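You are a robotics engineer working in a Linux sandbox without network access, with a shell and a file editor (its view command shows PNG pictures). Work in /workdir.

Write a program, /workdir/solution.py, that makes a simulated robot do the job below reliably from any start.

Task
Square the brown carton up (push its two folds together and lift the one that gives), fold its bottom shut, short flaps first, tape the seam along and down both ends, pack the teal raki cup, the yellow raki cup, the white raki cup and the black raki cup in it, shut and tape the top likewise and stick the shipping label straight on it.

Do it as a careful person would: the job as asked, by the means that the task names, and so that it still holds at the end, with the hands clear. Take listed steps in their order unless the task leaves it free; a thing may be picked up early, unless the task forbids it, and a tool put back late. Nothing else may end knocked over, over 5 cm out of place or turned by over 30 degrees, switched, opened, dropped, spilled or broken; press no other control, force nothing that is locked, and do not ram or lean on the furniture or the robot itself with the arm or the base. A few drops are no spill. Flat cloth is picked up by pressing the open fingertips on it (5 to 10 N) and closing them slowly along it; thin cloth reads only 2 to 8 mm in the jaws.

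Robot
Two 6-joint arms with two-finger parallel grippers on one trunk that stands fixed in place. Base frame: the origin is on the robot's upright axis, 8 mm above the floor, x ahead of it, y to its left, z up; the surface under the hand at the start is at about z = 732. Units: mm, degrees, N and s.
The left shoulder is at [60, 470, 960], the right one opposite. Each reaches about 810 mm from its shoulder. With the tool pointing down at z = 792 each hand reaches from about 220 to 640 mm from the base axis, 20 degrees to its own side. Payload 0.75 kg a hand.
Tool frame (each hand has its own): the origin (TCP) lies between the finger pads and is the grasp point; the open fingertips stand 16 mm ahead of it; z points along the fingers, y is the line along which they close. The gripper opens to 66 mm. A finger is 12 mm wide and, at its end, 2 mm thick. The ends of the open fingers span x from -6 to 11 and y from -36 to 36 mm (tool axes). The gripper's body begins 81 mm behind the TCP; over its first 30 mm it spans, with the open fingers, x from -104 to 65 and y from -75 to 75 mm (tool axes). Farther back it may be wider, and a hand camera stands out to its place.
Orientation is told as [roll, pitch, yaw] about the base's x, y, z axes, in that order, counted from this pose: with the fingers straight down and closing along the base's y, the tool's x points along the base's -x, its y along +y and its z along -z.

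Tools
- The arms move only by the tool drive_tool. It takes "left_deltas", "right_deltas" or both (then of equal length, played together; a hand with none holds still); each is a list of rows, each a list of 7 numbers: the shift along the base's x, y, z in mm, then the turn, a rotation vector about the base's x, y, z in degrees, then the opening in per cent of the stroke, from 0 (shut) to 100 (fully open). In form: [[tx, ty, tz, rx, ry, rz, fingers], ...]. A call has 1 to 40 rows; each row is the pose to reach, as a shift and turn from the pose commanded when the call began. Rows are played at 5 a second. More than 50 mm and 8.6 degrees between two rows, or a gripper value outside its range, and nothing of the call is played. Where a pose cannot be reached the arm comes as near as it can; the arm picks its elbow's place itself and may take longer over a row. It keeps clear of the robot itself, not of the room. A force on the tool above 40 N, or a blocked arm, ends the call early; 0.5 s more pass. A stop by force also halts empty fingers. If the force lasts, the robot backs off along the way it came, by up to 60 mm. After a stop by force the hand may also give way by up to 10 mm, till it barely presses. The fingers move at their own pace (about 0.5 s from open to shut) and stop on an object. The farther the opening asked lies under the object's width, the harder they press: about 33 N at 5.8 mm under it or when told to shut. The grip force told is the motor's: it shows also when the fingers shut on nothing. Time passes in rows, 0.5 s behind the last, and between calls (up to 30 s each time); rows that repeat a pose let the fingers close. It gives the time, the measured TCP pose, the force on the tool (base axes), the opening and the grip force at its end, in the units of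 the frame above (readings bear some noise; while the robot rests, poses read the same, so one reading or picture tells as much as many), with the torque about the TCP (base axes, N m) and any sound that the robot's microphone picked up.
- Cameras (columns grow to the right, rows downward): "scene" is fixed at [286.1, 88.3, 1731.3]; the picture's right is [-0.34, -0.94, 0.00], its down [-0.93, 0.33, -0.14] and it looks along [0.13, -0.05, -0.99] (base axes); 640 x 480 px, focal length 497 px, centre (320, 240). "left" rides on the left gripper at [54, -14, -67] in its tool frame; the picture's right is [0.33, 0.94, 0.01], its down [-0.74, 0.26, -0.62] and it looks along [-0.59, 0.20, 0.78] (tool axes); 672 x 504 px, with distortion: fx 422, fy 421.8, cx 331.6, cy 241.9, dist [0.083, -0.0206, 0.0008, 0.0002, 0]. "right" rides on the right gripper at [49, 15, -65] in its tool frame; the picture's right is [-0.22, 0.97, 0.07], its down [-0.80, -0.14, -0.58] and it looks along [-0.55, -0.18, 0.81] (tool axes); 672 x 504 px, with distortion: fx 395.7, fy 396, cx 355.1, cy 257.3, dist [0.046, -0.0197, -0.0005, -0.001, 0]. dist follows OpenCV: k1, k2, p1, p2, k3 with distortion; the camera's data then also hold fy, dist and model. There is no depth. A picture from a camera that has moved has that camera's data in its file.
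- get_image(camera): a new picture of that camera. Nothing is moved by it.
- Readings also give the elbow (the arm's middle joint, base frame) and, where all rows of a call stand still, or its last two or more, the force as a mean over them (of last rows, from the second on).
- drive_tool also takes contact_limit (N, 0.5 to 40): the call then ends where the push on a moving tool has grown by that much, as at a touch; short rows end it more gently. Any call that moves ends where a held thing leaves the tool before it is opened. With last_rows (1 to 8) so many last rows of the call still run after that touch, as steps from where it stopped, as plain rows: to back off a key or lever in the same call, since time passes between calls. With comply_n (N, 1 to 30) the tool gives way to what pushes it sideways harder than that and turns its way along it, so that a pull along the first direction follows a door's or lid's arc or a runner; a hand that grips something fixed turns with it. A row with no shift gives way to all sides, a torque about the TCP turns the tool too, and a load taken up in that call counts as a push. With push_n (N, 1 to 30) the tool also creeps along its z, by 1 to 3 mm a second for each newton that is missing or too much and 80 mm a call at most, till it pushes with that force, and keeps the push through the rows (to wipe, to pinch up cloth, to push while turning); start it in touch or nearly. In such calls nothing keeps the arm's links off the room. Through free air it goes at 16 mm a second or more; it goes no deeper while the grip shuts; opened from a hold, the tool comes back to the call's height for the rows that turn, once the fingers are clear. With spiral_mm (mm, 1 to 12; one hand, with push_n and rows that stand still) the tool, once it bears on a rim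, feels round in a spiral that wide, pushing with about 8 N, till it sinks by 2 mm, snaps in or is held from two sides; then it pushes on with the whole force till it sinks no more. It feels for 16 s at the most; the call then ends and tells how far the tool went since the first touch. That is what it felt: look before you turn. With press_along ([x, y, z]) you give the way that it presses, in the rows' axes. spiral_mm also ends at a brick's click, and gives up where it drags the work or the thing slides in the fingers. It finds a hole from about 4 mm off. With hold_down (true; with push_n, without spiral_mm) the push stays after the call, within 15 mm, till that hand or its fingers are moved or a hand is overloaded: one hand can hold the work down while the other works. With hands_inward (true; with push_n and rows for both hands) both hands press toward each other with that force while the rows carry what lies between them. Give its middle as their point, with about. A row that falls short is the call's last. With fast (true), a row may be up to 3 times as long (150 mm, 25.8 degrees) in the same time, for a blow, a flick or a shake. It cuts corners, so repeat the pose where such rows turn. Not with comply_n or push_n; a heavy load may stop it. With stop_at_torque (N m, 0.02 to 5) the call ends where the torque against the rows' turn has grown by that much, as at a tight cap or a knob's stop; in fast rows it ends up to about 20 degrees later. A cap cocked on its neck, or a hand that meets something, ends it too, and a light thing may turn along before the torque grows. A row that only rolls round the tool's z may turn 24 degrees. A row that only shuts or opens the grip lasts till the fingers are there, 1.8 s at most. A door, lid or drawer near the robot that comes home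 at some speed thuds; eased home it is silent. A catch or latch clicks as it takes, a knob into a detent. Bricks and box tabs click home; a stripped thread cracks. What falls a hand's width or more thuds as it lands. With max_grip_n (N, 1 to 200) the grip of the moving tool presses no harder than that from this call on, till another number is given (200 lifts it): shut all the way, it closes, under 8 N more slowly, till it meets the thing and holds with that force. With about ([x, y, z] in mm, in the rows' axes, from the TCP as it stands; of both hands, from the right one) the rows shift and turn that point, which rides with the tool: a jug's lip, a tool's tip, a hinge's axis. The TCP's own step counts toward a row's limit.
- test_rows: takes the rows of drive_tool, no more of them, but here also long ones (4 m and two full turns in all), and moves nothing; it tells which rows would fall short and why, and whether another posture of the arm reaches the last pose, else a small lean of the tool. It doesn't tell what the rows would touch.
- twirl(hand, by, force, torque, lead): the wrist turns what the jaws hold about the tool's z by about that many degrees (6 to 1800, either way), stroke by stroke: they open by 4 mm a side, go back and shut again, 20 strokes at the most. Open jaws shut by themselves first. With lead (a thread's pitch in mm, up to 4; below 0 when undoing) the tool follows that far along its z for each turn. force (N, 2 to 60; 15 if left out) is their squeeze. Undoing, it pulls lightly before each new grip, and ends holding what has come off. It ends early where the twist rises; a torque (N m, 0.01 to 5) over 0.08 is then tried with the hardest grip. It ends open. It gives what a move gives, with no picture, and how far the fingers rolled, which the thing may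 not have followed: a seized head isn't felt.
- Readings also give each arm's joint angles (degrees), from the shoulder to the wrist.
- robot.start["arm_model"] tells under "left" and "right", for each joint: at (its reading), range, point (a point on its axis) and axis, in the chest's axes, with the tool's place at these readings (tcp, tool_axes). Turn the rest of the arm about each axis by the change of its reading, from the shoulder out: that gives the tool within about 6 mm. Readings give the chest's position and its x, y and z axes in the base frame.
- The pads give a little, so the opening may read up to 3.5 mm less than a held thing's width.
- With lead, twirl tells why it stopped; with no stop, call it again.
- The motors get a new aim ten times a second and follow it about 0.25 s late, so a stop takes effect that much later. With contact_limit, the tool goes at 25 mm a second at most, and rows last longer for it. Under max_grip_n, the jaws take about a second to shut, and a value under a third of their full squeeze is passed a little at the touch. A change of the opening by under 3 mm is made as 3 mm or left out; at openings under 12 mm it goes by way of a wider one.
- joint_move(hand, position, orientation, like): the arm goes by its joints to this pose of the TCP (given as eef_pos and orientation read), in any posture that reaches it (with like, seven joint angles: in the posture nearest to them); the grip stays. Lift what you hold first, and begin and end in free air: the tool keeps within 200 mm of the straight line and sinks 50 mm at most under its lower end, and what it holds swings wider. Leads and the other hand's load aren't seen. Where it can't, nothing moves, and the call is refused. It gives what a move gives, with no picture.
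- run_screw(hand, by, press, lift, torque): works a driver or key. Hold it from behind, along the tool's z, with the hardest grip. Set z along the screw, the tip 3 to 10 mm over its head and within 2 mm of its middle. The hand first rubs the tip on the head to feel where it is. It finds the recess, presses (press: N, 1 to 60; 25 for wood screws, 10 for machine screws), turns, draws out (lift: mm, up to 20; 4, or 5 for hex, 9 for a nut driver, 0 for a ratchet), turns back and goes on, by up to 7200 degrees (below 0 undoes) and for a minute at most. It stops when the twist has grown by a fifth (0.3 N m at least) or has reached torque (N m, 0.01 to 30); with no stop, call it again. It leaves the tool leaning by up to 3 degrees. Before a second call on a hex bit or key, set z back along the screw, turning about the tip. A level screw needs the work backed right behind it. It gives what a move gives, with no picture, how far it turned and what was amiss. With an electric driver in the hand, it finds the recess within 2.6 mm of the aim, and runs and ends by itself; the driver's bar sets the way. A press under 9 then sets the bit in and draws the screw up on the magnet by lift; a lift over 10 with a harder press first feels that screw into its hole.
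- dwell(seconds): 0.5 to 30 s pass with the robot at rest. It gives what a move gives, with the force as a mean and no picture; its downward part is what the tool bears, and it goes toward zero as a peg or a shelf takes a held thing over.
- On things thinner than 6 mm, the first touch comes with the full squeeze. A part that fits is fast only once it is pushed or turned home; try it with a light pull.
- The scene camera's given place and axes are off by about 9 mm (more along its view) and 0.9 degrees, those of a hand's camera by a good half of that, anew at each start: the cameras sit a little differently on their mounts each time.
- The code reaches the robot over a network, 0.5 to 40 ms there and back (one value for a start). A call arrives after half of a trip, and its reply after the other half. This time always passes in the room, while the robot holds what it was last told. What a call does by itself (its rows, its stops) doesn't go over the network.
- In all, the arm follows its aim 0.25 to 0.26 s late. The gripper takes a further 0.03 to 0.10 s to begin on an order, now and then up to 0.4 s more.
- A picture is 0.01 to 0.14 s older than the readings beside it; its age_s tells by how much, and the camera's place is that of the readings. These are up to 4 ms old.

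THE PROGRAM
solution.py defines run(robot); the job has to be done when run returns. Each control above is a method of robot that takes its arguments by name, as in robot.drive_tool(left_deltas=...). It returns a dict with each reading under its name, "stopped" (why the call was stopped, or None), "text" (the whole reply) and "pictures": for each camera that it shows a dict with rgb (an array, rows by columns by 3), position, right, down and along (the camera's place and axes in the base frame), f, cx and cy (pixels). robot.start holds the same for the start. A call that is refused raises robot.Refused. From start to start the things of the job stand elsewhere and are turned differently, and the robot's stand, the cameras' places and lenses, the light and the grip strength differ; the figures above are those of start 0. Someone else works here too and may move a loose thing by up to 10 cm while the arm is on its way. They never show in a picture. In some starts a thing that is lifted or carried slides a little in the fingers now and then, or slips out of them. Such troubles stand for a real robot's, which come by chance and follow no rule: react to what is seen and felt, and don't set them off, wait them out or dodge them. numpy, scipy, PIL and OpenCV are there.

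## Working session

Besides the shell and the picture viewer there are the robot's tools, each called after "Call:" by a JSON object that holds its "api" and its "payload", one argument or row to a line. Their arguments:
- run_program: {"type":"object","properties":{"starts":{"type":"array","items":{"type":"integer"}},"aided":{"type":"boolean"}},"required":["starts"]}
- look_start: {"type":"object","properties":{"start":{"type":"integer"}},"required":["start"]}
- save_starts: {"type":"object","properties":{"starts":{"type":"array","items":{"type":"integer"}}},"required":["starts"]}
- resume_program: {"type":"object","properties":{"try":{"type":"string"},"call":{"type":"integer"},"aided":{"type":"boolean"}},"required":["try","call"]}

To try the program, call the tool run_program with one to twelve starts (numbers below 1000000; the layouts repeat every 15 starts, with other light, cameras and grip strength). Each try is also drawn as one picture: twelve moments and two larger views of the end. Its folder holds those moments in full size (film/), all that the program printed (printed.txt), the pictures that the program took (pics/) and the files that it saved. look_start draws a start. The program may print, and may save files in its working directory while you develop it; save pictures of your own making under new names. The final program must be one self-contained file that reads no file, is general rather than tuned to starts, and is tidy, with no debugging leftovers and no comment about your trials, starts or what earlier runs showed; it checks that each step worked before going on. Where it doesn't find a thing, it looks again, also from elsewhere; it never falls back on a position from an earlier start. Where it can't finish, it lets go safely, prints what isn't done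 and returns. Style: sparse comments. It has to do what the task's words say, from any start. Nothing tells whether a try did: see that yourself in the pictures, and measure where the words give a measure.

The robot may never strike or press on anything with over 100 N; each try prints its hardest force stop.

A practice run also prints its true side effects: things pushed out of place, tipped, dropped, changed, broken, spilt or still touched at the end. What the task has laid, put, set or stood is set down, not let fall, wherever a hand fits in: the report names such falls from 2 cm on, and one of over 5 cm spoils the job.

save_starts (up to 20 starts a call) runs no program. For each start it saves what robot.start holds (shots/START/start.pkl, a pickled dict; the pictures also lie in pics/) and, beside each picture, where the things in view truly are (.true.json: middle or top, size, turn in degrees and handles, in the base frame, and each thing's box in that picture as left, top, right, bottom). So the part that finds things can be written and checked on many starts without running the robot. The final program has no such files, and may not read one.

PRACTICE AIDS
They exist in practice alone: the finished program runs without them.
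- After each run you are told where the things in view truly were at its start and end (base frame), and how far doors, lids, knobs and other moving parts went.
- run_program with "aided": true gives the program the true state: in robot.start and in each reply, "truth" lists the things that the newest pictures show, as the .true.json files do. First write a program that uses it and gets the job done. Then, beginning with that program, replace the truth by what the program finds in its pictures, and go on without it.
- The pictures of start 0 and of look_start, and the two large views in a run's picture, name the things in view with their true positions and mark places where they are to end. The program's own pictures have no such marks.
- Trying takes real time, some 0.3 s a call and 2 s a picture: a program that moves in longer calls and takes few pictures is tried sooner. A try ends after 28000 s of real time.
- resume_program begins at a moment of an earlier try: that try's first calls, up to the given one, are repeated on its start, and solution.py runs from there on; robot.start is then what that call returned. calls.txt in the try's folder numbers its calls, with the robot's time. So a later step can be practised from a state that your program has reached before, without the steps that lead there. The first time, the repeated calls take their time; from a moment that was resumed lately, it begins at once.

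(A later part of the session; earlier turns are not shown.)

```bash
cd /workdir && cat src/60_holds.py src/70_bench.py
```

```text
# ------------------------------------------------- how the hands take hold

GUN_HOLDS = {pitch: shift(0, 0, vec(110, 0)) @ gun_grip(49, 0, pitch) for pitch in (57, 49, 66, 75, 85)}
GUN_SHAPE = np.array([[x, 0, 0, 18] for x in range(-50, 70, 25)] + [[205, -15, 0, 27], [234, -33, 0, 20]]
                     + [[130 + 30 * cos(a), 26 + 30 * sin(a), 0, 33] for a in range(0, 360, 60)])

# The roller's way: along the seam, above the top, the gun's lean, its push along and up.
TAPE_READY = np.array([[-150, 0, -12, 0, 0], [-122, -45, -31, 0, 0]])
TAPE_UP = np.array([[-110, -15, -30, 4.5, 2], [-110, 0, -29, 4.5, 2], [-109, 14, -27, 3, 2], [-99, 17, -25, 3, 1],
                    [-99, 12, -23, 3, -5], [-88, 12, -20, 2, -13]])
TAPE_ON = np.array([[-70, 12, -5, 1, -10], [-30, 12, 10, 1, -10], [30, 12, 25, 1, -10], [75, 12, 42, 1, -10],
                    [90, 12, 52, 1, -9], [104, 16, 60, 1, -1], [115, 12, 66, 1, 0], [115, -4, 66, 0.5, -1],
                    [110, -5, 66, -3, -1], [110, -20, 66, -4, -1], [110, -35, 66, -4, -1]])
TAPE_OFF = np.array([[130, -30, 50, 0, 0], [170, -20, 50, 0, 0], [170, 60, 30, 0, 0]])


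def poke(base, u, w, side, lean, opening, tilt=0):
    """A hand leaning in from one side (1: right), its lower fingertip u along and w above the base."""
    return base @ shift(u, 0, w) @ turn(0, tilt) @ pointing([0, 0, 0], 90 + 90 * side, 90 - lean, 90 * side) \
        @ shift(0, opening / 2, 0)


def left_fold(base, gap=0, up=0):
    return poke(base, -LENGTH / 2 - 1.5 - gap, up, -1, 45, 0)


def right_fold(base, shear, lean=20, tilt=0, gap=0, up=0):
    return poke(base, LENGTH / 2 + WIDTH * cos(shear) + gap, CARD + WIDTH * sin(shear) + up, 1, lean, STROKE, tilt)


def lip_pinch(carton, slant, fold=0, pitch=0, back=0):
    """The fingers on both faces of the open back flap, in its middle."""
    hand = frame([0, 0, 0], [-sin(slant), -cos(slant), 0], X) @ shift(0, 0, -back)
    return carton.flap(BACK, fold) @ shift(0, 56, 0) @ turn(0, pitch) @ hand


def dab(arm, points):
    """The fingertips on the points, as steeply as the arm can reach them."""
    out = (points - arm.shoulder)[..., :2]
    return pointing(points, atan2(out[..., 1], out[..., 0]), np.interp(norm(out), [590, 650, 700, 750], [78, 63, 51, 37]))


def tipping(start, end, angles, foot, lift):
    """Poses of a carton that goes from one spot to another as it tips (0: mouth up, 90: lying, 180: mouth down)."""
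    spots = np.concatenate([[start], between(start, end, len(angles) - 1)])
    heights = np.maximum(foot * cos(angles), -OPEN_HEIGHT * cos(angles)) + (WIDTH / 2 + CARD) * sin(angles)
    return spots @ shift(0, 0, heights + lift) @ turn(0, angles)


def short_push(carton, side, fold, gap=0):
    """One finger's pad on the outside of a short flap; the finger's side would slide on it."""
    out, sign = carton.wall(side)[:3, 2], 2 - side
    return pointing(at(carton.flap(side, fold), [0, 60, 2 + gap]), atan2(-out[1], -out[0]), 55,
                    sign * np.interp(fold, [45, 85], [90, 118])) @ shift(0, 11 * sign, 0)


def short_hold(carton, fold, gap=0):
    """Both fingertips on the right flap, from far out."""
    return pointing(at(carton.flap(RIGHT, fold), [0, 40, 5 + gap]), heading(carton.pose) + 180, 30)


def short_span(carton, fold, gap=0):
    """From above, with one fingertip on each short flap."""
    x, y = carton.pose[:3, 0], carton.pose[:3, 1]
    return frame(at(carton.flap(LEFT, fold), [0, 62.5, 2 + gap]) + 34 * x - 5 * y, -Z, y) @ shift(-TIP)


def long_pinch(carton, side, fold, slant, back=0):
    """The fingers on both faces of a long flap, near its corner."""
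    return carton.flap(side, fold) @ frame([77, 52, 0], [-sin(slant), -cos(slant), 0], -Y) @ shift(0, 0, -back)


def clasp(carton, side, around, slant, gap=0):
    """Both fingertips on the outside of a short wall."""
    return carton.wall(side) @ pointing([0, 0, CARD / 2 + gap + 6 * sin(slant)], around, 90 - slant)


def seam_of(carton):
    """The frame in the middle of the shut mouth, its x toward the left wall."""
    return carton.pose @ place(0, 0, SHUT_HEIGHT, 180)


def press(seam, s, aside, h, askew, pitch):
    return seam @ pointing(vec(s, aside, h + 6 * cos(pitch)), askew, pitch)


def gun_on(seam, s, h, lean):
    return seam @ shift(s, 0, h) @ turn(1, lean) @ frame([0, 0, 0], Y, -Z) @ shift(-ROLLER)


def cup_pinch(side, tilt):
    """The fingers on both sides of a cup's wall, toward the cup's y (side 1) or -y."""
    return shift(0, 19.5 * side, CUP_HEIGHT - 1) @ turn(1, 180 - tilt) @ shift(-TIP[0], 0, 0)


def cup_berth(carton, u, w):
    """A cup's way down to its quarter of the carton, leaning so that the gripper misses the flaps."""
    spot = carton.pose @ place(34 * u, 30 * w, 6 - SHUT_HEIGHT, 90 * w)
    return spot @ shift(0, 0, vec(180, 110, 25, 3)) @ turn(0, -6 * u * w) @ turn(1, vec(6, 3, 0, 0))
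# -------------------------------------------------------- what stands where

CUPS = ("teal", "yellow", "white", "black")
MAP_CELL = 4
MAP = level(0, half=(270, 680), cell=MAP_CELL)
# A point of the table and where to look at it from.
TABLE_LOOKS = {
    "left": [(450, 560, -60, -30, 310), (450, 390, -60, 40, 300), (440, 200, -80, 130, 300), (440, 60, 60, 160, 260)],
    "right": [(400, -420, -40, -20, 310), (440, -270, -60, -80, 300), (330, -120, 0, -120, 290),
              (520, -120, -130, -140, 280), (440, 100, -40, -170, 290)]}


class Bench(Motion):
    """Knows where the things on the table are, and keeps that up by looking."""

    def __init__(self, robot):
        super().__init__(robot)
        self.table = 742.0
        self.carton = self.bare = None
        self.things = {}

    def put(self, name, pose):
        self.things[name] = pose
        self.room[name] = [box(pose, *b) for b in {"gun": GUN_BOXES, "label": FEEDER_BOXES}.get(name, CUP_BOXES)]

    def put_carton(self, carton):
        self.carton, self.room["carton"] = carton, carton.panels()

    def put_table(self, top, leaflet, half_width):
        self.room["table"] = [box(np.eye(4), [100, -1900, 600], [1200, 1900, top])]
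        self.room["leaflet"] = [box(leaflet @ turn(1, -LEAFLET_SLOPE), [0, -half_width, -200], [400, half_width, 0])]

    def rest(self, *arms):
        for arm in arms or self.arms:
            self.go(arm, REST, STROKE)

    def scan(self, arms):
        views = []
        for arm in arms:
            views += [self.look(arm, vec(x, y, self.table), vec(*eye)) for x, y, *eye in TABLE_LOOKS[arm.name]]
            self.rest(arm)
        return views

    def survey(self):
        self.put_table(845, shift(530, 290, 700), 620)
        for arm in self.arms:
            self.anchor(arm)
        self.rest()
        views, slanted = self.scan(self.arms), []
        for arm in self.arms:
            for q in SURVEY[arm.name]:
                self.go(arm, vec(*q))
                slanted.append(self.picture(arm))
            self.rest(arm)
        leaflet = find_leaflet(calibrate(self.arms, views + slanted))
        self.put_table(self.table, leaflet, 300)
        base, fit = find_flat_carton(views, self.backdrop(), self.table, 6)
        if fit < 0.85:
            raise Failed("the flat carton is not to be seen")
        self.table = base[2, 3] + 1
        self.put_table(self.table, leaflet, 300)
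        self.put_carton(Carton.lying(shift(Z) @ base, FLAT))
        for name in ("gun", "label") + CUPS:
            if not self.spot(name, views + slanted, level(self.table)):
                self.seek(name, self.right)
        points = MAP + self.table * Z
        known = gap_to(self.obstacles(("table", "leaflet", "trunk", "label")), points + 5 * Z) < 25
        self.bare = ndimage.binary_closing(bare_table(views + slanted, points) | known, iterations=4)

    def backdrop(self):
        """What may show brown without being the carton: the leaflet and the floor before the table."""
        return self.room["leaflet"] + [box(np.eye(4), [-900, -2000, 700], [230, 2000, self.table - 10])]

    def spot(self, name, views, points):
        """Notes the thing's place if the views show it at one of the points of the table."""
        if name == "gun":
            pose, fit = find_gun(views, points)
        elif name == "label":
            pose, fit = find_label(views, points + LABEL_LIES * Z)
        else:
            pose, fit = find_cup(views, points, name, self.room["gun"] + self.room["label"] + self.room["leaflet"])
        self.robot.log('spot', name, len(views), fmt(pose), round(fit, 2), off(self, name, pose))  # DEV
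        if fit > 0.2:
            self.put(name, pose)
        return fit > 0.2

    def around(self, name):
        return level(self.table, origin(self.things[name])[:2], (300, 300) if name == "gun" else (170, 170))

    def seek(self, name, arm):
        """Looks for a thing from above its last place, then all over the table."""
        if name in self.things:
            middle = np.mean(corners(self.room[name]), (0, 1))
            views = [self.look(arm, middle, vec(x, -80 * arm.sign, 270)) for x in (-100, 20)]
            if self.spot(name, views, self.around(name)):
                return
        self.rest()
        if not self.spot(name, self.scan(self.arms), level(self.table)):
            raise Failed(f"the {name} is not to be seen")

    def approach(self, name, arm, holds, opening, rolls=(0,)):
        """Brings the hand before a thing, ready for one of the holds {key: poses in the thing's frame}."""
        for _ in range(5):
            thing = self.things[name]
            key = self.reach(arm, {k: thing @ poses for k, poses in holds.items()}, opening, (name,), rolls)
            if not self.spot(name, [self.picture(arm)], self.around(name)):
                self.seek(name, arm)
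            elif distance(thing, self.things[name]) < 15:
                return key
        raise Failed(f"the {name} does not stay in its place")

    def see_carton(self, guesses, shear=0, folds=0, arms=None):
        """Finds the carton anew, near one of the guesses; its shear and folds may differ by about that much."""
        carton = guesses[0]
        for wander in (0, 120, 240):
            middle = origin(carton.pose)
            views = [self.look(arm, middle, vec(x, -y * arm.sign, z)) for arm in arms or self.arms
                     for x, y, z in ((-90, 150, 390), (0, 330, 280))]
            carton, fit = fit_carton(views, self.backdrop(), guesses, (15, 15, 0, 6, shear, folds), wander)
            self.robot.log('carton', fmt(carton.pose), round(carton.shear), carton.folds.round(), round(fit, 2), coff(self, carton))  # DEV
            if fit > 0.85:
                self.put_carton(carton)
                return views
        raise Failed("the carton does not look as it should")

    def close_in(self, plan, arms, **doubts):
        """Brings the hands before the carton as plan does, and sees that it is still there."""
        for _ in range(3):
            carton = self.carton
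            chosen = plan(carton)
            fit = agreement([self.picture(arm) for arm in arms], self.backdrop(), carton)
            self.robot.log('close in', round(fit, 2))  # DEV
            if fit > 0.8:
                return chosen
            self.see_carton([carton], arms=arms, **doubts)
            if distance(carton.pose, self.carton.pose) < 8:
                return plan(self.carton)
        raise Failed("the carton does not stay in its place")

    def spare(self, points, busy, ignore):
        """How far points of the table are from its edge, from things on it and from the busy boxes."""
        cells = (points[..., :2] - MAP[0, 0, :2]) / MAP_CELL
        bare = ndimage.map_coordinates(ndimage.distance_transform_edt(self.bare), np.moveaxis(cells, -1, 0), order=1)
        return np.minimum(MAP_CELL * bare, gap_to(self.obstacles(("table", "trunk") + ignore) + busy, points))
```

```bash
cd /workdir && cat src/80_job.py
```

```text
# ----------------------------------------------------------------- the job

# Where on the table both arms can do each kind of work (x, y, heading); taping: the bottom, the top.
FOLDING, PACKING, TAPING = (385, 70, -100), (350, -5, -105), ((392, 78, -135), (420, 78, -131))
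FLAT_EDGE = rectangle(-95, -117, 235, 117, 6)[::4]
ON_CARTON = ("carton", "table", "arm")


def raising(lying, spot, slant):
    """The poses of a hand that comes to the lying carton's flap (three), bends it up and stands the carton on the spot."""
    start, angles = place(*origin(lying.pose)[:2], spot[2, 3], heading(lying.pose)), np.linspace(90, 0, 7)
    way = tipping(start, spot, angles, lying.foot, np.interp(angles, [0, 20, 45, 80], [20, 25, 15, 0]))
    way = lip_pinch(lying.but(pose=way), slant, np.minimum(55 - angles, 0))
    return np.r_[shift(0, 0, vec(25, -10, 0)) @ lip_pinch(lying, slant, 0, 35, vec(60, 45, 0)),
                 way, shift(0, 0, -16) @ way[-1:]]


def sliding(carton, goal, slant):
    """Likewise, of one that slides the standing carton to the goal."""
    way = lip_pinch(carton.but(pose=between(carton.pose, goal, 6)), slant, carton.folds[BACK])
    return np.r_[lip_pinch(carton, slant, carton.folds[BACK], 0, vec(70, 45, 0)), way]


class Job(Bench):
    def station(self, spot):
        return place(spot[0], spot[1], self.table, spot[2])

    def flat_at(self, spots):
        return place(spots[..., 0], spots[..., 1], self.table, spots[..., 2])

    def flat_spot(self):
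        return np.r_[origin(self.carton.base)[:2], wrap(heading(self.carton.base) + 110) - 110]

    def slid(self, base, shear):
        """While it opens, the carton is pushed on to where the right hand can reach over it."""
        excess = np.clip(norm((origin(base) - self.right.shoulder)[:2]) - 680, 0, 150)
        return base @ shift(np.interp(shear, [26, 72], [0, excess]), 0, 0)

    def squaring(self, base):
        """The outermost poses of the left and of the right hand while they open the carton."""
        half, end = self.slid(base, 42), self.slid(base, 90)
        return ([left_fold(base, 12, 70), left_fold(base, 12), left_fold(end), left_fold(end, 20, 25)],
                [right_fold(base, FLAT, gap=15, up=70), right_fold(base, FLAT, gap=15), right_fold(half, 42, 30),
                 right_fold(end, 90, 35, 10), right_fold(end, 145, 42, 10)])

    def squaring_spot(self):
        """The nearest spot for the flat carton where it can be opened and stood up."""
        here = self.flat_spot()
        spots = grid(np.arange(380, 481, 15), np.arange(100, 341, 20), np.arange(-130, -87, 7)).reshape(-1, 3)
        rated = []
        for spot in np.vstack([here, spots]):
            base, loose = self.flat_at(spot), ON_CARTON + CUPS + ("gun",)
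            ease = gap_to(self.obstacles(loose), at(base, FLAT_EDGE)).min() - 10
            works = list(zip(self.arms, self.squaring(base), (0, STROKE)))
            works += [(self.left, raising(Carton.lying(self.slid(base, 90), 90), self.station(FOLDING), 35), 30)]
            for arm, poses, opening in works:
                if ease > 0:
                    ease = min(ease, self.rate(arm, poses, opening, loose)[0])
            cramped = gap_to(self.room["gun"], at(base, rectangle(-260, -65, -95, 65, 30))).min() < 0
            effort = norm((spot - here) * [1, 1, 2])
            rated.append((min(ease, 10) - 3 * cramped - 3 * (effort > 0) - effort / 100, spot))
        self.robot.log('squaring', here, rated[0][0], max(rated, key=lambda r: r[0]))  # DEV
        return max(rated, key=lambda r: r[0])[1]

    def flat_way(self, goal, ignore):
        """Spots by which the flat carton gets to the goal."""
        here = self.flat_spot()
        detours = here + (goal - here) * self.random.uniform(0, 1, (400, 3)) + self.random.normal(0, [45, 45, 0], (400, 3))
        boxes = self.obstacles(ON_CARTON + ignore)
        for wanted in (25, 15, 5):
            nodes = route(here, goal, detours, vec(1, 1, 2.5),
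                          lambda spots: gap_to(boxes, at(self.flat_at(spots), FLAT_EDGE)).min(-1), wanted)
            if nodes is not None:
                return np.vstack([here] + [np.linspace(a, b, int(norm((b - a) * [1, 1, 2.5]) / 15) + 2)[1:]
                                           for a, b in zip(nodes, nodes[1:])])
        raise Failed("the flat carton is hemmed in")

    def make_room(self):
        goal = self.squaring_spot()
        way = self.flat_at(self.flat_way(goal, CUPS + ("gun",)))
        busy = [box(base, [-105, -127, 0], [245, 127, 100]) for base in way]
        busy += [box(way[-1], [-250, -60, 0], [340, 60, 100]), box(self.station(PACKING), [-115, -95, 0], [115, 95, 100])]
        busy += [box(self.station(spot), [-190, -110, 0], [130, 130, 100]) for spot in (FOLDING, *TAPING)]
        for name in sorted(CUPS, key=lambda name: self.things[name][1, 3]):
            if gap_to(busy, origin(self.things[name])) < CUP_RADIUS or not self.packable(self.things[name], CUPS):
                self.park_cup(name, busy)
        if (gap_to(busy, at(self.things["gun"], GUN_SHAPE[:, :3])) < GUN_SHAPE[:, 3]).any():
            self.park_gun(busy)
        self.drag(goal)

    # The cups

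    def packable(self, foot, ignore):
        holds = foot @ turn(2, np.arange(0, 360, 60))[:, None] @ shift(0, 0, vec(0, 90)) @ cup_pinch(1, 15)
        return any(self.rate(arm, poses, 30, ON_CARTON + ignore, (0,))[0] > 12 for poses in holds for arm in self.arms)

    def park_cup(self, name, busy):
        foot = origin(self.things[name])
        arm = min(self.arms, key=lambda arm: norm(foot - arm.shoulder) + 150 * (arm is self.left))
        spots = level(self.table, (430, 80), (170, 540), 20).reshape(-1, 3)
        spots = spots[norm((spots - arm.shoulder)[:, :2]) < 600]
        worth = self.spare(spots + 25 * Z, busy, (name,)).clip(None, 60) - 0.08 * norm(spots - foot)
        spots = itertools.islice((s for s in spots[np.argsort(-worth)] if self.packable(shift(s), (name,))), 2)
        ways = [place(*spot, yaw) @ shift(0, 0, vec(40, 12, 1)) for spot in spots for yaw in range(0, 360, 30)]
        self.shift_cup(name, [(arm, 1, tilt, ways) for tilt in (15, 25, 35)])

    def shift_cup(self, name, plans):
        """Carries a cup by the easiest of the plans (arm, side, tilt, ways down to its new place)."""
        def holds(grip):
            return {yaw: turn(2, yaw) @ shift(0, 0, vec(60, 0)) @ grip for yaw in range(0, 360, 20)}

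        def ease(plan):
            arm, side, tilt, ways = plan
            grip = cup_pinch(side, tilt)
            picks = [self.things[name] @ poses for poses in holds(grip).values()]
            return min(8, *(max(self.rate(arm, poses, 30, (name, "arm"), (0,))[0] for poses in choices)
                            for choices in (picks, [way @ grip for way in ways])))

        arm, side, tilt, ways = max(plans, key=ease)
        grip = cup_pinch(side, tilt)
        yaw = self.approach(name, arm, holds(grip), 30)
        pinch = self.things[name] @ turn(2, yaw) @ grip
        self.move(arm.to([shift(0, 0, 30) @ pinch, pinch]), step=6)
        self.grip([arm], 0, max_grip_n=15)
        self.robot.log('cup', name, arm.name, tilt, yaw, arm.width)  # DEV
        if arm.width < 2.5:
            raise Failed(f"the {name} cup was missed")
        arm.held_shape = np.array([[*at(inv(grip), [0, 0, z]), 25] for z in (17, 33)])
        del self.room[name]
        self.move(arm.to(shift(0, 0, 40) @ pinch), step=8)
        way = ways[self.reach(arm, {k: way @ grip for k, way in enumerate(ways)}, 0, ("table",), (0,), 4)]
        self.move(arm.to(way[1:-1] @ grip), step=10)
        self.move(arm.to(way[-1] @ grip), step=3)
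        self.grip([arm], 22)
        arm.held_shape = np.zeros((0, 4))
        self.put(name, shift(origin(way[-1])))
        self.move(arm.to(shift(0, 0, 20) @ way[-2::-1] @ grip), step=10)

    # The tape gun

    def park_gun(self, busy):
        spots = grid(np.arange(280, 461, 20), np.arange(300, 641, 20), [self.table + GUN_LIES], np.arange(-30, 61, 10))
        poses = place(*spots.reshape(-1, 4).T)
        spare = (self.spare(at(poses, GUN_SHAPE[3:, :3]), busy, ("gun",)) - GUN_SHAPE[3:, 3]).min(1)
        spare = np.minimum(spare, gap_to(busy, at(poses, [-50, 0, 0])) - 18)
        worth = spare.clip(None, 20) - 0.05 * np.array([distance(pose, self.things["gun"]) for pose in poses])
        for pose in poses[np.argsort(-worth)]:
            if self.rate(self.left, pose @ GUN_HOLDS[57], 50, ("gun", "arm"), (0,))[0] > 8:
                self.take_gun()
                return self.lay_gun(pose)
        raise Failed("there is no room for the tape gun")

    def take_gun(self):
        arm = self.left
        pitch = self.approach("gun", arm, GUN_HOLDS, 50)
        grip = self.things["gun"] @ GUN_HOLDS[pitch][1]
        self.move(arm.to([shift(0, 0, 45) @ grip, grip]), step=8)
        self.grip([arm], 0, max_grip_n=200)
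        self.robot.log('gun', pitch, arm.width)  # DEV
        if not 17 < arm.width < 26:
            raise Failed("the tape gun was missed")
        del self.room["gun"]
        self.carry_gun(gun_grip(45, 0, 40))
        self.move(arm.to(shift(0, 0, 2 * pitch + 10) @ grip), step=6)

    def carry_gun(self, grip):
        self.left.load = (4, at(inv(grip), [114, 15, -2]))
        self.left.held_shape = np.c_[at(inv(grip), GUN_SHAPE[:, :3]), GUN_SHAPE[:, 3]]

    def lay_gun(self, pose):
        arm = self.left
        ways = {pitch: shift(0, 0, vec(2 * (pitch - 49), 1)) @ pose @ hold for pitch, hold in GUN_HOLDS.items()}
        way = ways[self.reach(arm, ways, 0, ("table", "carton", "leaflet"), (0,), 4)]
        self.move(arm.to(way[1]), step=4)
        arm.load, arm.held_shape = None, np.zeros((0, 4))
        self.grip([arm], 50)
        self.put("gun", pose)
        self.move(arm.to(way[0]), step=10)

    # The carton

    def drag(self, goal):
        """Slides the flat carton to the goal under two fingertips."""
        dots = grid([-60, 0, 70, 140, 200], [-80, 0, 80], [9]).reshape(-1, 3)
        apart, lopsided = norm(dots[:, None] - dots), norm((dots[:, None] + dots) / 2 - dots.mean(0))
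        for _ in range(8):
            if norm((self.flat_spot() - goal) * [1, 1, 2.5]) < 15:
                return
            way = self.flat_at(self.flat_way(goal, ()))
            poses = {arm: dab(arm, np.swapaxes(at(way, dots), 0, 1)) for arm in self.arms}
            free, shapes = (apart > 150)[..., None], []
            for arm, axis in zip(self.arms, (1, 0)):
                q = np.expand_dims(arm.ik(poses[arm], 1), axis)
                free = free & (arm.margin(q) > 4) & (self.clearance(arm, q, 0, ON_CARTON) > 8)
                shapes.append(arm.shape(q, 0))
            count = np.cumprod(free & (shape_gap(*shapes) > 20), 2).sum(2)
            pair = np.unravel_index((count + apart / 200 - lopsided / 40).argmax(), count.shape)
            self.robot.log('drag', self.flat_spot(), goal, dots[list(pair)].ravel(), count[pair], len(way))  # DEV
            if count[pair] < 2:
                break
            slides = {arm: poses[arm][k, :count[pair]] for arm, k in zip(self.arms, pair)}
            for arm, slide in slides.items():
                self.reach(arm, np.r_[shift(0, 0, 45) @ slide[:1], slide], 0, ON_CARTON)
            self.move(*[arm.to(shift(0, 0, 12) @ slide[0]) for arm, slide in slides.items()], step=10)
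            self.move(*[arm.to(slide[0], push=-5 * Z) for arm, slide in slides.items()], step=3)
            self.move(*[arm.to(slide[1:], push=2 * unit(np.diff(at(slide, TIP), axis=0)) - 5 * Z)
                        for arm, slide in slides.items()], step=8)
            rep(self, 'dragged')  # DEV
            self.move(*[arm.to([arm.target, shift(0, 0, 45) @ arm.target]) for arm in self.arms], step=10)
            self.put_carton(Carton.lying(way[count[pair] - 1], FLAT))
            self.see_carton([self.carton])
        raise Failed("the flat carton does not go where it can be opened")

    def fingertips(self):
        """Where each hand's lower fingertip is."""
        return [min(at(arm.pose, TIP + np.outer([-1, 1], Y) * arm.width / 2), key=lambda tip: tip[2])
                for arm in self.arms]

    def squeeze(self, base, shear, force, up):
        """Pushes the folds together, the right one as high as it is at that shear. Tells how far apart they are."""
        push = force * along(base, [cos(0.42 * shear), 0, sin(0.42 * shear)])
        base = self.slid(base, shear)
        self.move(self.left.to(left_fold(base), push=push * [1, 1, 0] - 2 * Z * (shear < 30)),
                  self.right.to(right_fold(base, shear, np.interp(shear, [26, 56], [20, 35]), up=up), push=-push), step=3)
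        return norm(np.subtract(*self.fingertips()))

    def crack(self, base, height):
        """Opens the flat carton a little. Returns the right hand's offset in height, or None if it does not give.

        It gives only to fingertips right on the lines of its folds, so their heights are taken from the table.
        """
        left, right = self.arms
        self.move(left.to(left_fold(base, 18, 15)), right.to(right_fold(base, 0, up=12)), step=8)
        self.move(left.to(left_fold(base, 18, -2), push=-2 * Z), right.to(right_fold(base, 0, up=-7), push=-2 * Z), step=2)
        wanted = self.fingertips()[1][2] + height
        up, miss = wanted - base[2, 3] - 12, 0
        for _ in range(6):
            up += 0.85 * miss
            self.move(right.to(right_fold(base, FLAT, up=up)), step=2)
            miss = wanted - self.fingertips()[1][2]
            if miss < 0.4:
                break
        self.move(left.to(left_fold(base, up=-1), push=3 * base[:3, 0] - 2 * Z), step=2)
        flat = self.squeeze(base, FLAT, 5, up)
        if abs(flat - LENGTH - WIDTH) > 7:
            raise Failed("the fingertips missed the carton's folds")
        hardest = min(13, left.strength(base[:3, 0]), right.strength(base[:3, 0]))
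        for shear, force in ((7, 8), (11, hardest - 1), (15, hardest), (20, 9), (26, 8)):
            span = self.squeeze(base, shear, force, up)
        self.robot.log('crack', np.r_[wanted - base[2, 3], miss, hardest, flat, flat - span], self.robot.box()[1])  # DEV
        if span < flat - 3.5:
            return up
        self.squeeze(base, 10, 6, up)
        for force in (4, 0):
            self.squeeze(base @ shift(-9, 0, 0), 4, force, up)
        self.move(left.to(left_fold(base, 18, 2)), right.to(right_fold(base, 4, up=up)), step=3)
        return None

    def square(self):
        def plan(carton):
            for arm, poses, opening in zip(self.arms, self.squaring(carton.base), (0, STROKE)):
                self.reach(arm, poses, opening, ON_CARTON)

        left, right = self.arms
        self.close_in(plan, self.arms)
        base = self.carton.base @ shift(9, 0, 0)
        for height in (7.9, 8.7, 7.1, 7.9):
            high = self.crack(base, height)
            if high is not None:
                break
        else:
            raise Failed("the flat carton does not give")
        for shear, force in ((32, 7), (42, 5.5), (56, 4), (72, 3.5)):
            self.squeeze(base, shear, force, high)
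            self.robot.log(shear, self.robot.box()[1], fmt(self.robot.box()[0]))  # DEV
        base = self.slid(base, 90)
        for shear in (80, 88, 95):
            self.move(left.to(left_fold(base, up=shear - 73), push=2 * base[:3, 0]),
                      right.to(right_fold(base, shear, 35, 10, up=high), push=along(base, [-3, 0, -6])), step=5)
        self.move(left.to([left_fold(base, 25, 25), left_fold(base, 170, 170)]), step=12)
        arc = [right_fold(base, shear, 42, 10, up=high) for shear in np.linspace(95, 141, 6)]
        for _ in range(5):
            self.move(right.to(arc[1:], push=along(base, [-1, 0, -6])), step=7)
            self.robot.log('far', self.robot.box()[1], right.force)  # DEV
            self.move(right.to(arc[-2::-1], push=-4 * Z), step=7)
        self.move(right.to([right_fold(base, shear, 38, 10, up=high + up) for shear, up in ((90, 2), (84, 2), (82, 40))]), step=4)
        self.put_carton(Carton.lying(base, 89))
        self.see_carton([self.carton], shear=8)

    def lead(self, ways):
        """Takes the carton by its open back flap along the easiest of ways(carton): three poses to get hold, then on."""
        def plan(carton):
            options = ways(carton)
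            return options[self.reach(arm, options, 30, ("carton", "arm"))]

        arm = self.left
        self.rest(self.right)
        way = self.close_in(plan, [arm])
        self.move(arm.to(way[1:3]), step=7)
        self.grip([arm], 0, max_grip_n=200)
        self.move(arm.to(way[3:-1]), step=7)
        rep(self, 'led', arm)  # DEV
        self.move(arm.to(way[-1]), step=3)
        rep(self, 'down', arm)  # DEV
        self.grip([arm], 24)
        self.move(arm.to(way[-1] @ shift(0, 0, -60)), step=10)

    def standing(self, spot):
        return self.carton.but(pose=self.station(spot) @ shift(0, 0, self.carton.foot))

    def stand_up(self, spot):
        self.lead(lambda carton: {slant: raising(carton, self.station(spot), slant) for slant in (30, 40, 15, 0)})
        self.put_carton(self.standing(spot))
        self.see_carton([self.carton], shear=4, folds=4)

    def slide(self, spot):
        self.lead(lambda carton: {slant: sliding(carton, self.standing(spot).pose, slant) for slant in (30, 15, 45)})
        self.put_carton(self.standing(spot))
        self.see_carton([self.carton], shear=4, folds=4)

    def crease_short_flaps(self):
        def plan(carton):
            for arm, side in hands:
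                poses = [shift(0, 0, 60) @ short_push(carton, side, 0, 10)]
                self.reach(arm, poses + [short_push(carton, side, fold) for fold in (0, 45, 102)], 22, ("carton", "arm"), (0,))

        def bend(folds, force=0, gap=0):
            shapes = [(carton.but(shear=np.interp(fold, [10, 35], [carton.shear, 90])), fold) for fold in folds]
            self.move(*[arm.to([short_push(shape, side, fold, gap) for shape, fold in shapes],
                               push=[-force * min(1, fold / 40) * shape.flap(side, fold)[:3, 2] for shape, fold in shapes])
                        for arm, side in hands], step=5)
            rep(self, 'short')  # DEV

        hands = list(zip(self.arms, (LEFT, RIGHT)))
        self.close_in(plan, self.arms, shear=3, folds=3)
        carton = self.carton
        bend([0], gap=7)
        for folds in ([0, 15, 30, 45, 60, 75, 90, 102], [80, 102]):
            bend(folds, 3)
            bend([80, 55])
        bend([50], gap=15)
        self.put_carton(carton.but(shear=90, folds=np.maximum(carton.folds, [-90, 56, -90, 56])))

    def hold_short_flaps(self):
        """Ends with the left hand on both of them."""
        left, right = self.arms
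        carton = self.carton
        spans = [short_span(carton, fold) for fold in (56, 70, 85, 100)]
        holds = [short_hold(carton, fold) for fold in (56, 70, 85, 96)]
        self.reach(right, [short_hold(carton, 56, 15)] + holds, 60, ("carton", "arm"))
        self.reach(left, [shift(-40 * carton.pose[:3, 0]) @ short_span(carton, 56, 30)] + spans, STROKE, ("carton", "arm"))
        self.move(right.to(holds, push=-4 * Z), step=4)
        rep(self, 'held')  # DEV
        self.move(left.to(short_span(carton, 56, 8)), step=8)
        self.move(left.to(spans, push=-2 * Z), step=4)
        self.move(left.to(spans[-1], push=-10 * Z))
        rep(self, 'both')  # DEV
        self.move(right.to(shift(along(carton.pose, [60, 0, 40])) @ right.target), step=10)
        rep(self, 'span')  # DEV
        self.put_carton(carton.but(folds=np.maximum(carton.folds, [-90, 92, -90, 92])))

    def fold_long_flaps(self):
        """Folds them over the short flaps, and by them turns the carton to where it is taped."""
        def take(arm, folds):
            side, fold = sides[arm], carton.folds[sides[arm]]
            slants[arm] = self.reach(arm, {slant: np.r_[
                long_pinch(carton, side, fold, slant, vec(70, 0)), long_pinch(carton, side, np.array(folds), slant),
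                long_pinch(turning, side, 44, slant), long_pinch(turned, side, ends[arm], slant)]
                for slant in (55, 48, 42, 62, 35)}, 24, ("carton", "arm"))
            self.move(arm.to(long_pinch(carton, side, fold, slants[arm])), step=7)
            self.grip([arm], 0, max_grip_n=200)
            rep(self, f'pinch {slants[arm]}', arm)  # DEV
            if arm.width < 1.2:
                raise Failed("a long flap was missed")
            bend(arm, carton, folds)

        def leg(arm, shape, folds):
            poses = long_pinch(shape, sides[arm], np.array(folds), slants[arm])
            twist = -np.clip(6 * np.array(folds), 0, 200)[..., None] * shape.wall(sides[arm])[..., :3, 0]
            return arm.to(poses, push=np.c_[np.tile(-2 * Z, (len(poses), 1)), twist])

        def bend(arm, shape, folds):
            self.move(leg(arm, shape, folds), step=6)
            rep(self, f'long {folds[-1]}', arm)  # DEV

        def release(arm, fold):
            self.move(arm.to(arm.target))
            self.grip([arm], 20)
            self.move(arm.to(long_pinch(turned, sides[arm], fold, slants[arm], 70)), step=10)
            rep(self, 'off', arm)  # DEV

        left, right = self.arms
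        carton, turned = self.carton, self.standing(TAPING[self.carton.sealed])
        turning = carton.but(pose=shift(0, 0, vec(5, 5, 5, 5, 5, 0)) @ between(carton.pose, turned.pose, 6))
        sides, slants = {left: BACK, right: FRONT}, {}
        ends = {left: vec(47, 52), right: vec(60, 75, 88)}
        take(right, [10, 20, 30, 38])
        self.move(left.to(shift(0, 0, 100) @ left.target), step=6)
        self.move(left.to(shift(along(carton.pose, [-80, 0, 40])) @ left.target))
        self.put_carton(carton.but(folds=np.maximum(carton.folds, [40, 0, -90, 0])))
        take(left, [10, 20, 32, 44])
        self.move(*[leg(arm, turning, [44] * 6) for arm in self.arms], step=7)
        rep(self, 'turned')  # DEV
        bend(right, turned, [*ends[right], 65, 42])
        release(right, 42)
        bend(left, turned, ends[left])
        self.put_carton(turned.but(folds=(41, 90, 52, 90)))
        seam = seam_of(turned)
        self.reach(right, [press(seam, -40, 5, h, 0, 55) for h in (85, 0)], STROKE, ("carton", "arm"))
        self.move(right.to(press(seam, -40, 5, 36, 0, 55), push=-4 * Z), step=5)
        release(left, 52)
        self.press_shut(seam, -40, 0, 55)
        self.move(right.to(press(seam, -40, 0, 70, 0, 55)), step=6)
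        self.put_carton(turned.but(folds=(48, 87, 48, 87)))
        self.see_carton([self.carton], shear=2, folds=6)

    def press_shut(self, seam, s, stagger, pitch):
        """The right hand comes down on both long flaps, then draws its fingertips straight toward the seam."""
        for across, force in ((62, 10), (52, 11), (43, 13), (35, 15), (28, 18)):
            pose = press(seam, s, 0, 0, atan2(stagger, across), pitch)
            self.move(self.right.to(pose, norm([stagger, across]), -force * Z), step=5)
        rep(self, 'pressed', self.right)  # DEV

    def tape(self):
        def roll(*way, step=3):
            s, h, lean, forward, up = np.vstack(way).T
            poses, force = gun_on(seam, s, h, lean) @ grip, along(seam, vec(forward, 0, up))
            twist = np.cross(at(seam, vec(s, 0, h)) - origin(poses), force)
            self.move(left.to(poses, push=np.c_[force, twist]), step=step)
            rollerlog(self, f'{s[-1]} {h[-1]} {lean[-1]}', at(inv(seam) @ left.pose @ inv(grip), ROLLER))  # DEV
            return self.heard

        def plan(carton):
            self.reach(right, press(seam_of(carton), 42, 0, vec(85, 0), 19, 48), STROKE, ("carton", "arm"), (0,))

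        left, right = self.arms
        self.rest(right)
        self.take_gun()
        seam, grip = seam_of(self.carton), gun_grip(45, 0, 40)
        self.reach(left, gun_on(seam, *TAPE_READY.T[:3]) @ grip, 0, ("carton",), (0,), 4)
        gun = at(left.target @ inv(grip), [150, 0, -29])
        views = [self.look(right, gun, along(seam, eye)) for eye in ([210, -210, 60], [40, -280, 80])]
        grip, fit = find_grip(self.picture(left), views, left.pose)
        self.robot.log('grip', gfmt(grip), round(fit, 2), 'true', gfmt(true_grip(self)))  # DEV
        self.carry_gun(grip)
        self.close_in(plan, [right], shear=1, folds=4)
        seam = seam_of(self.carton)
        self.press_shut(seam, 42, 21, 48)
        roll(TAPE_READY, step=8)
        if not any("rip" in roll([-110, h, -31, 4.5, 0]) for h in range(-45, -20, 3)):
            raise Failed("the tape does not stick")
        for w in TAPE_UP: roll(w)
        self.move(right.to([press(seam, 48, 0, 25, 35, 48), press(seam, 30, -62, 35, 45, 42)]), step=8)
        rep(self, 'lifted', right)  # DEV
        self.move(right.to(press(seam, -10, -60, 20, 55, 35), 0), step=12)
        self.move(right.to(press(seam, -10, -60, 0, 55, 35), push=-18 * Z), step=5)
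        rep(self, 'side', right)  # DEV
        for w in TAPE_ON: roll(w, step=4)
        cut = any("snap" in roll([110, -36, lean, -3, 0]) for lean in range(60, 19, -5))
        roll(TAPE_OFF, step=6)
        self.move(right.to(press(seam, -10, -60, 70, 55, 35)), step=6)
        self.put_carton(self.carton.but(folds=[90] * 4))
        rep(self, 'taped', right)  # DEV
        self.lay_gun(self.things["gun"])
        self.see_carton([self.carton], shear=1, folds=4)
```

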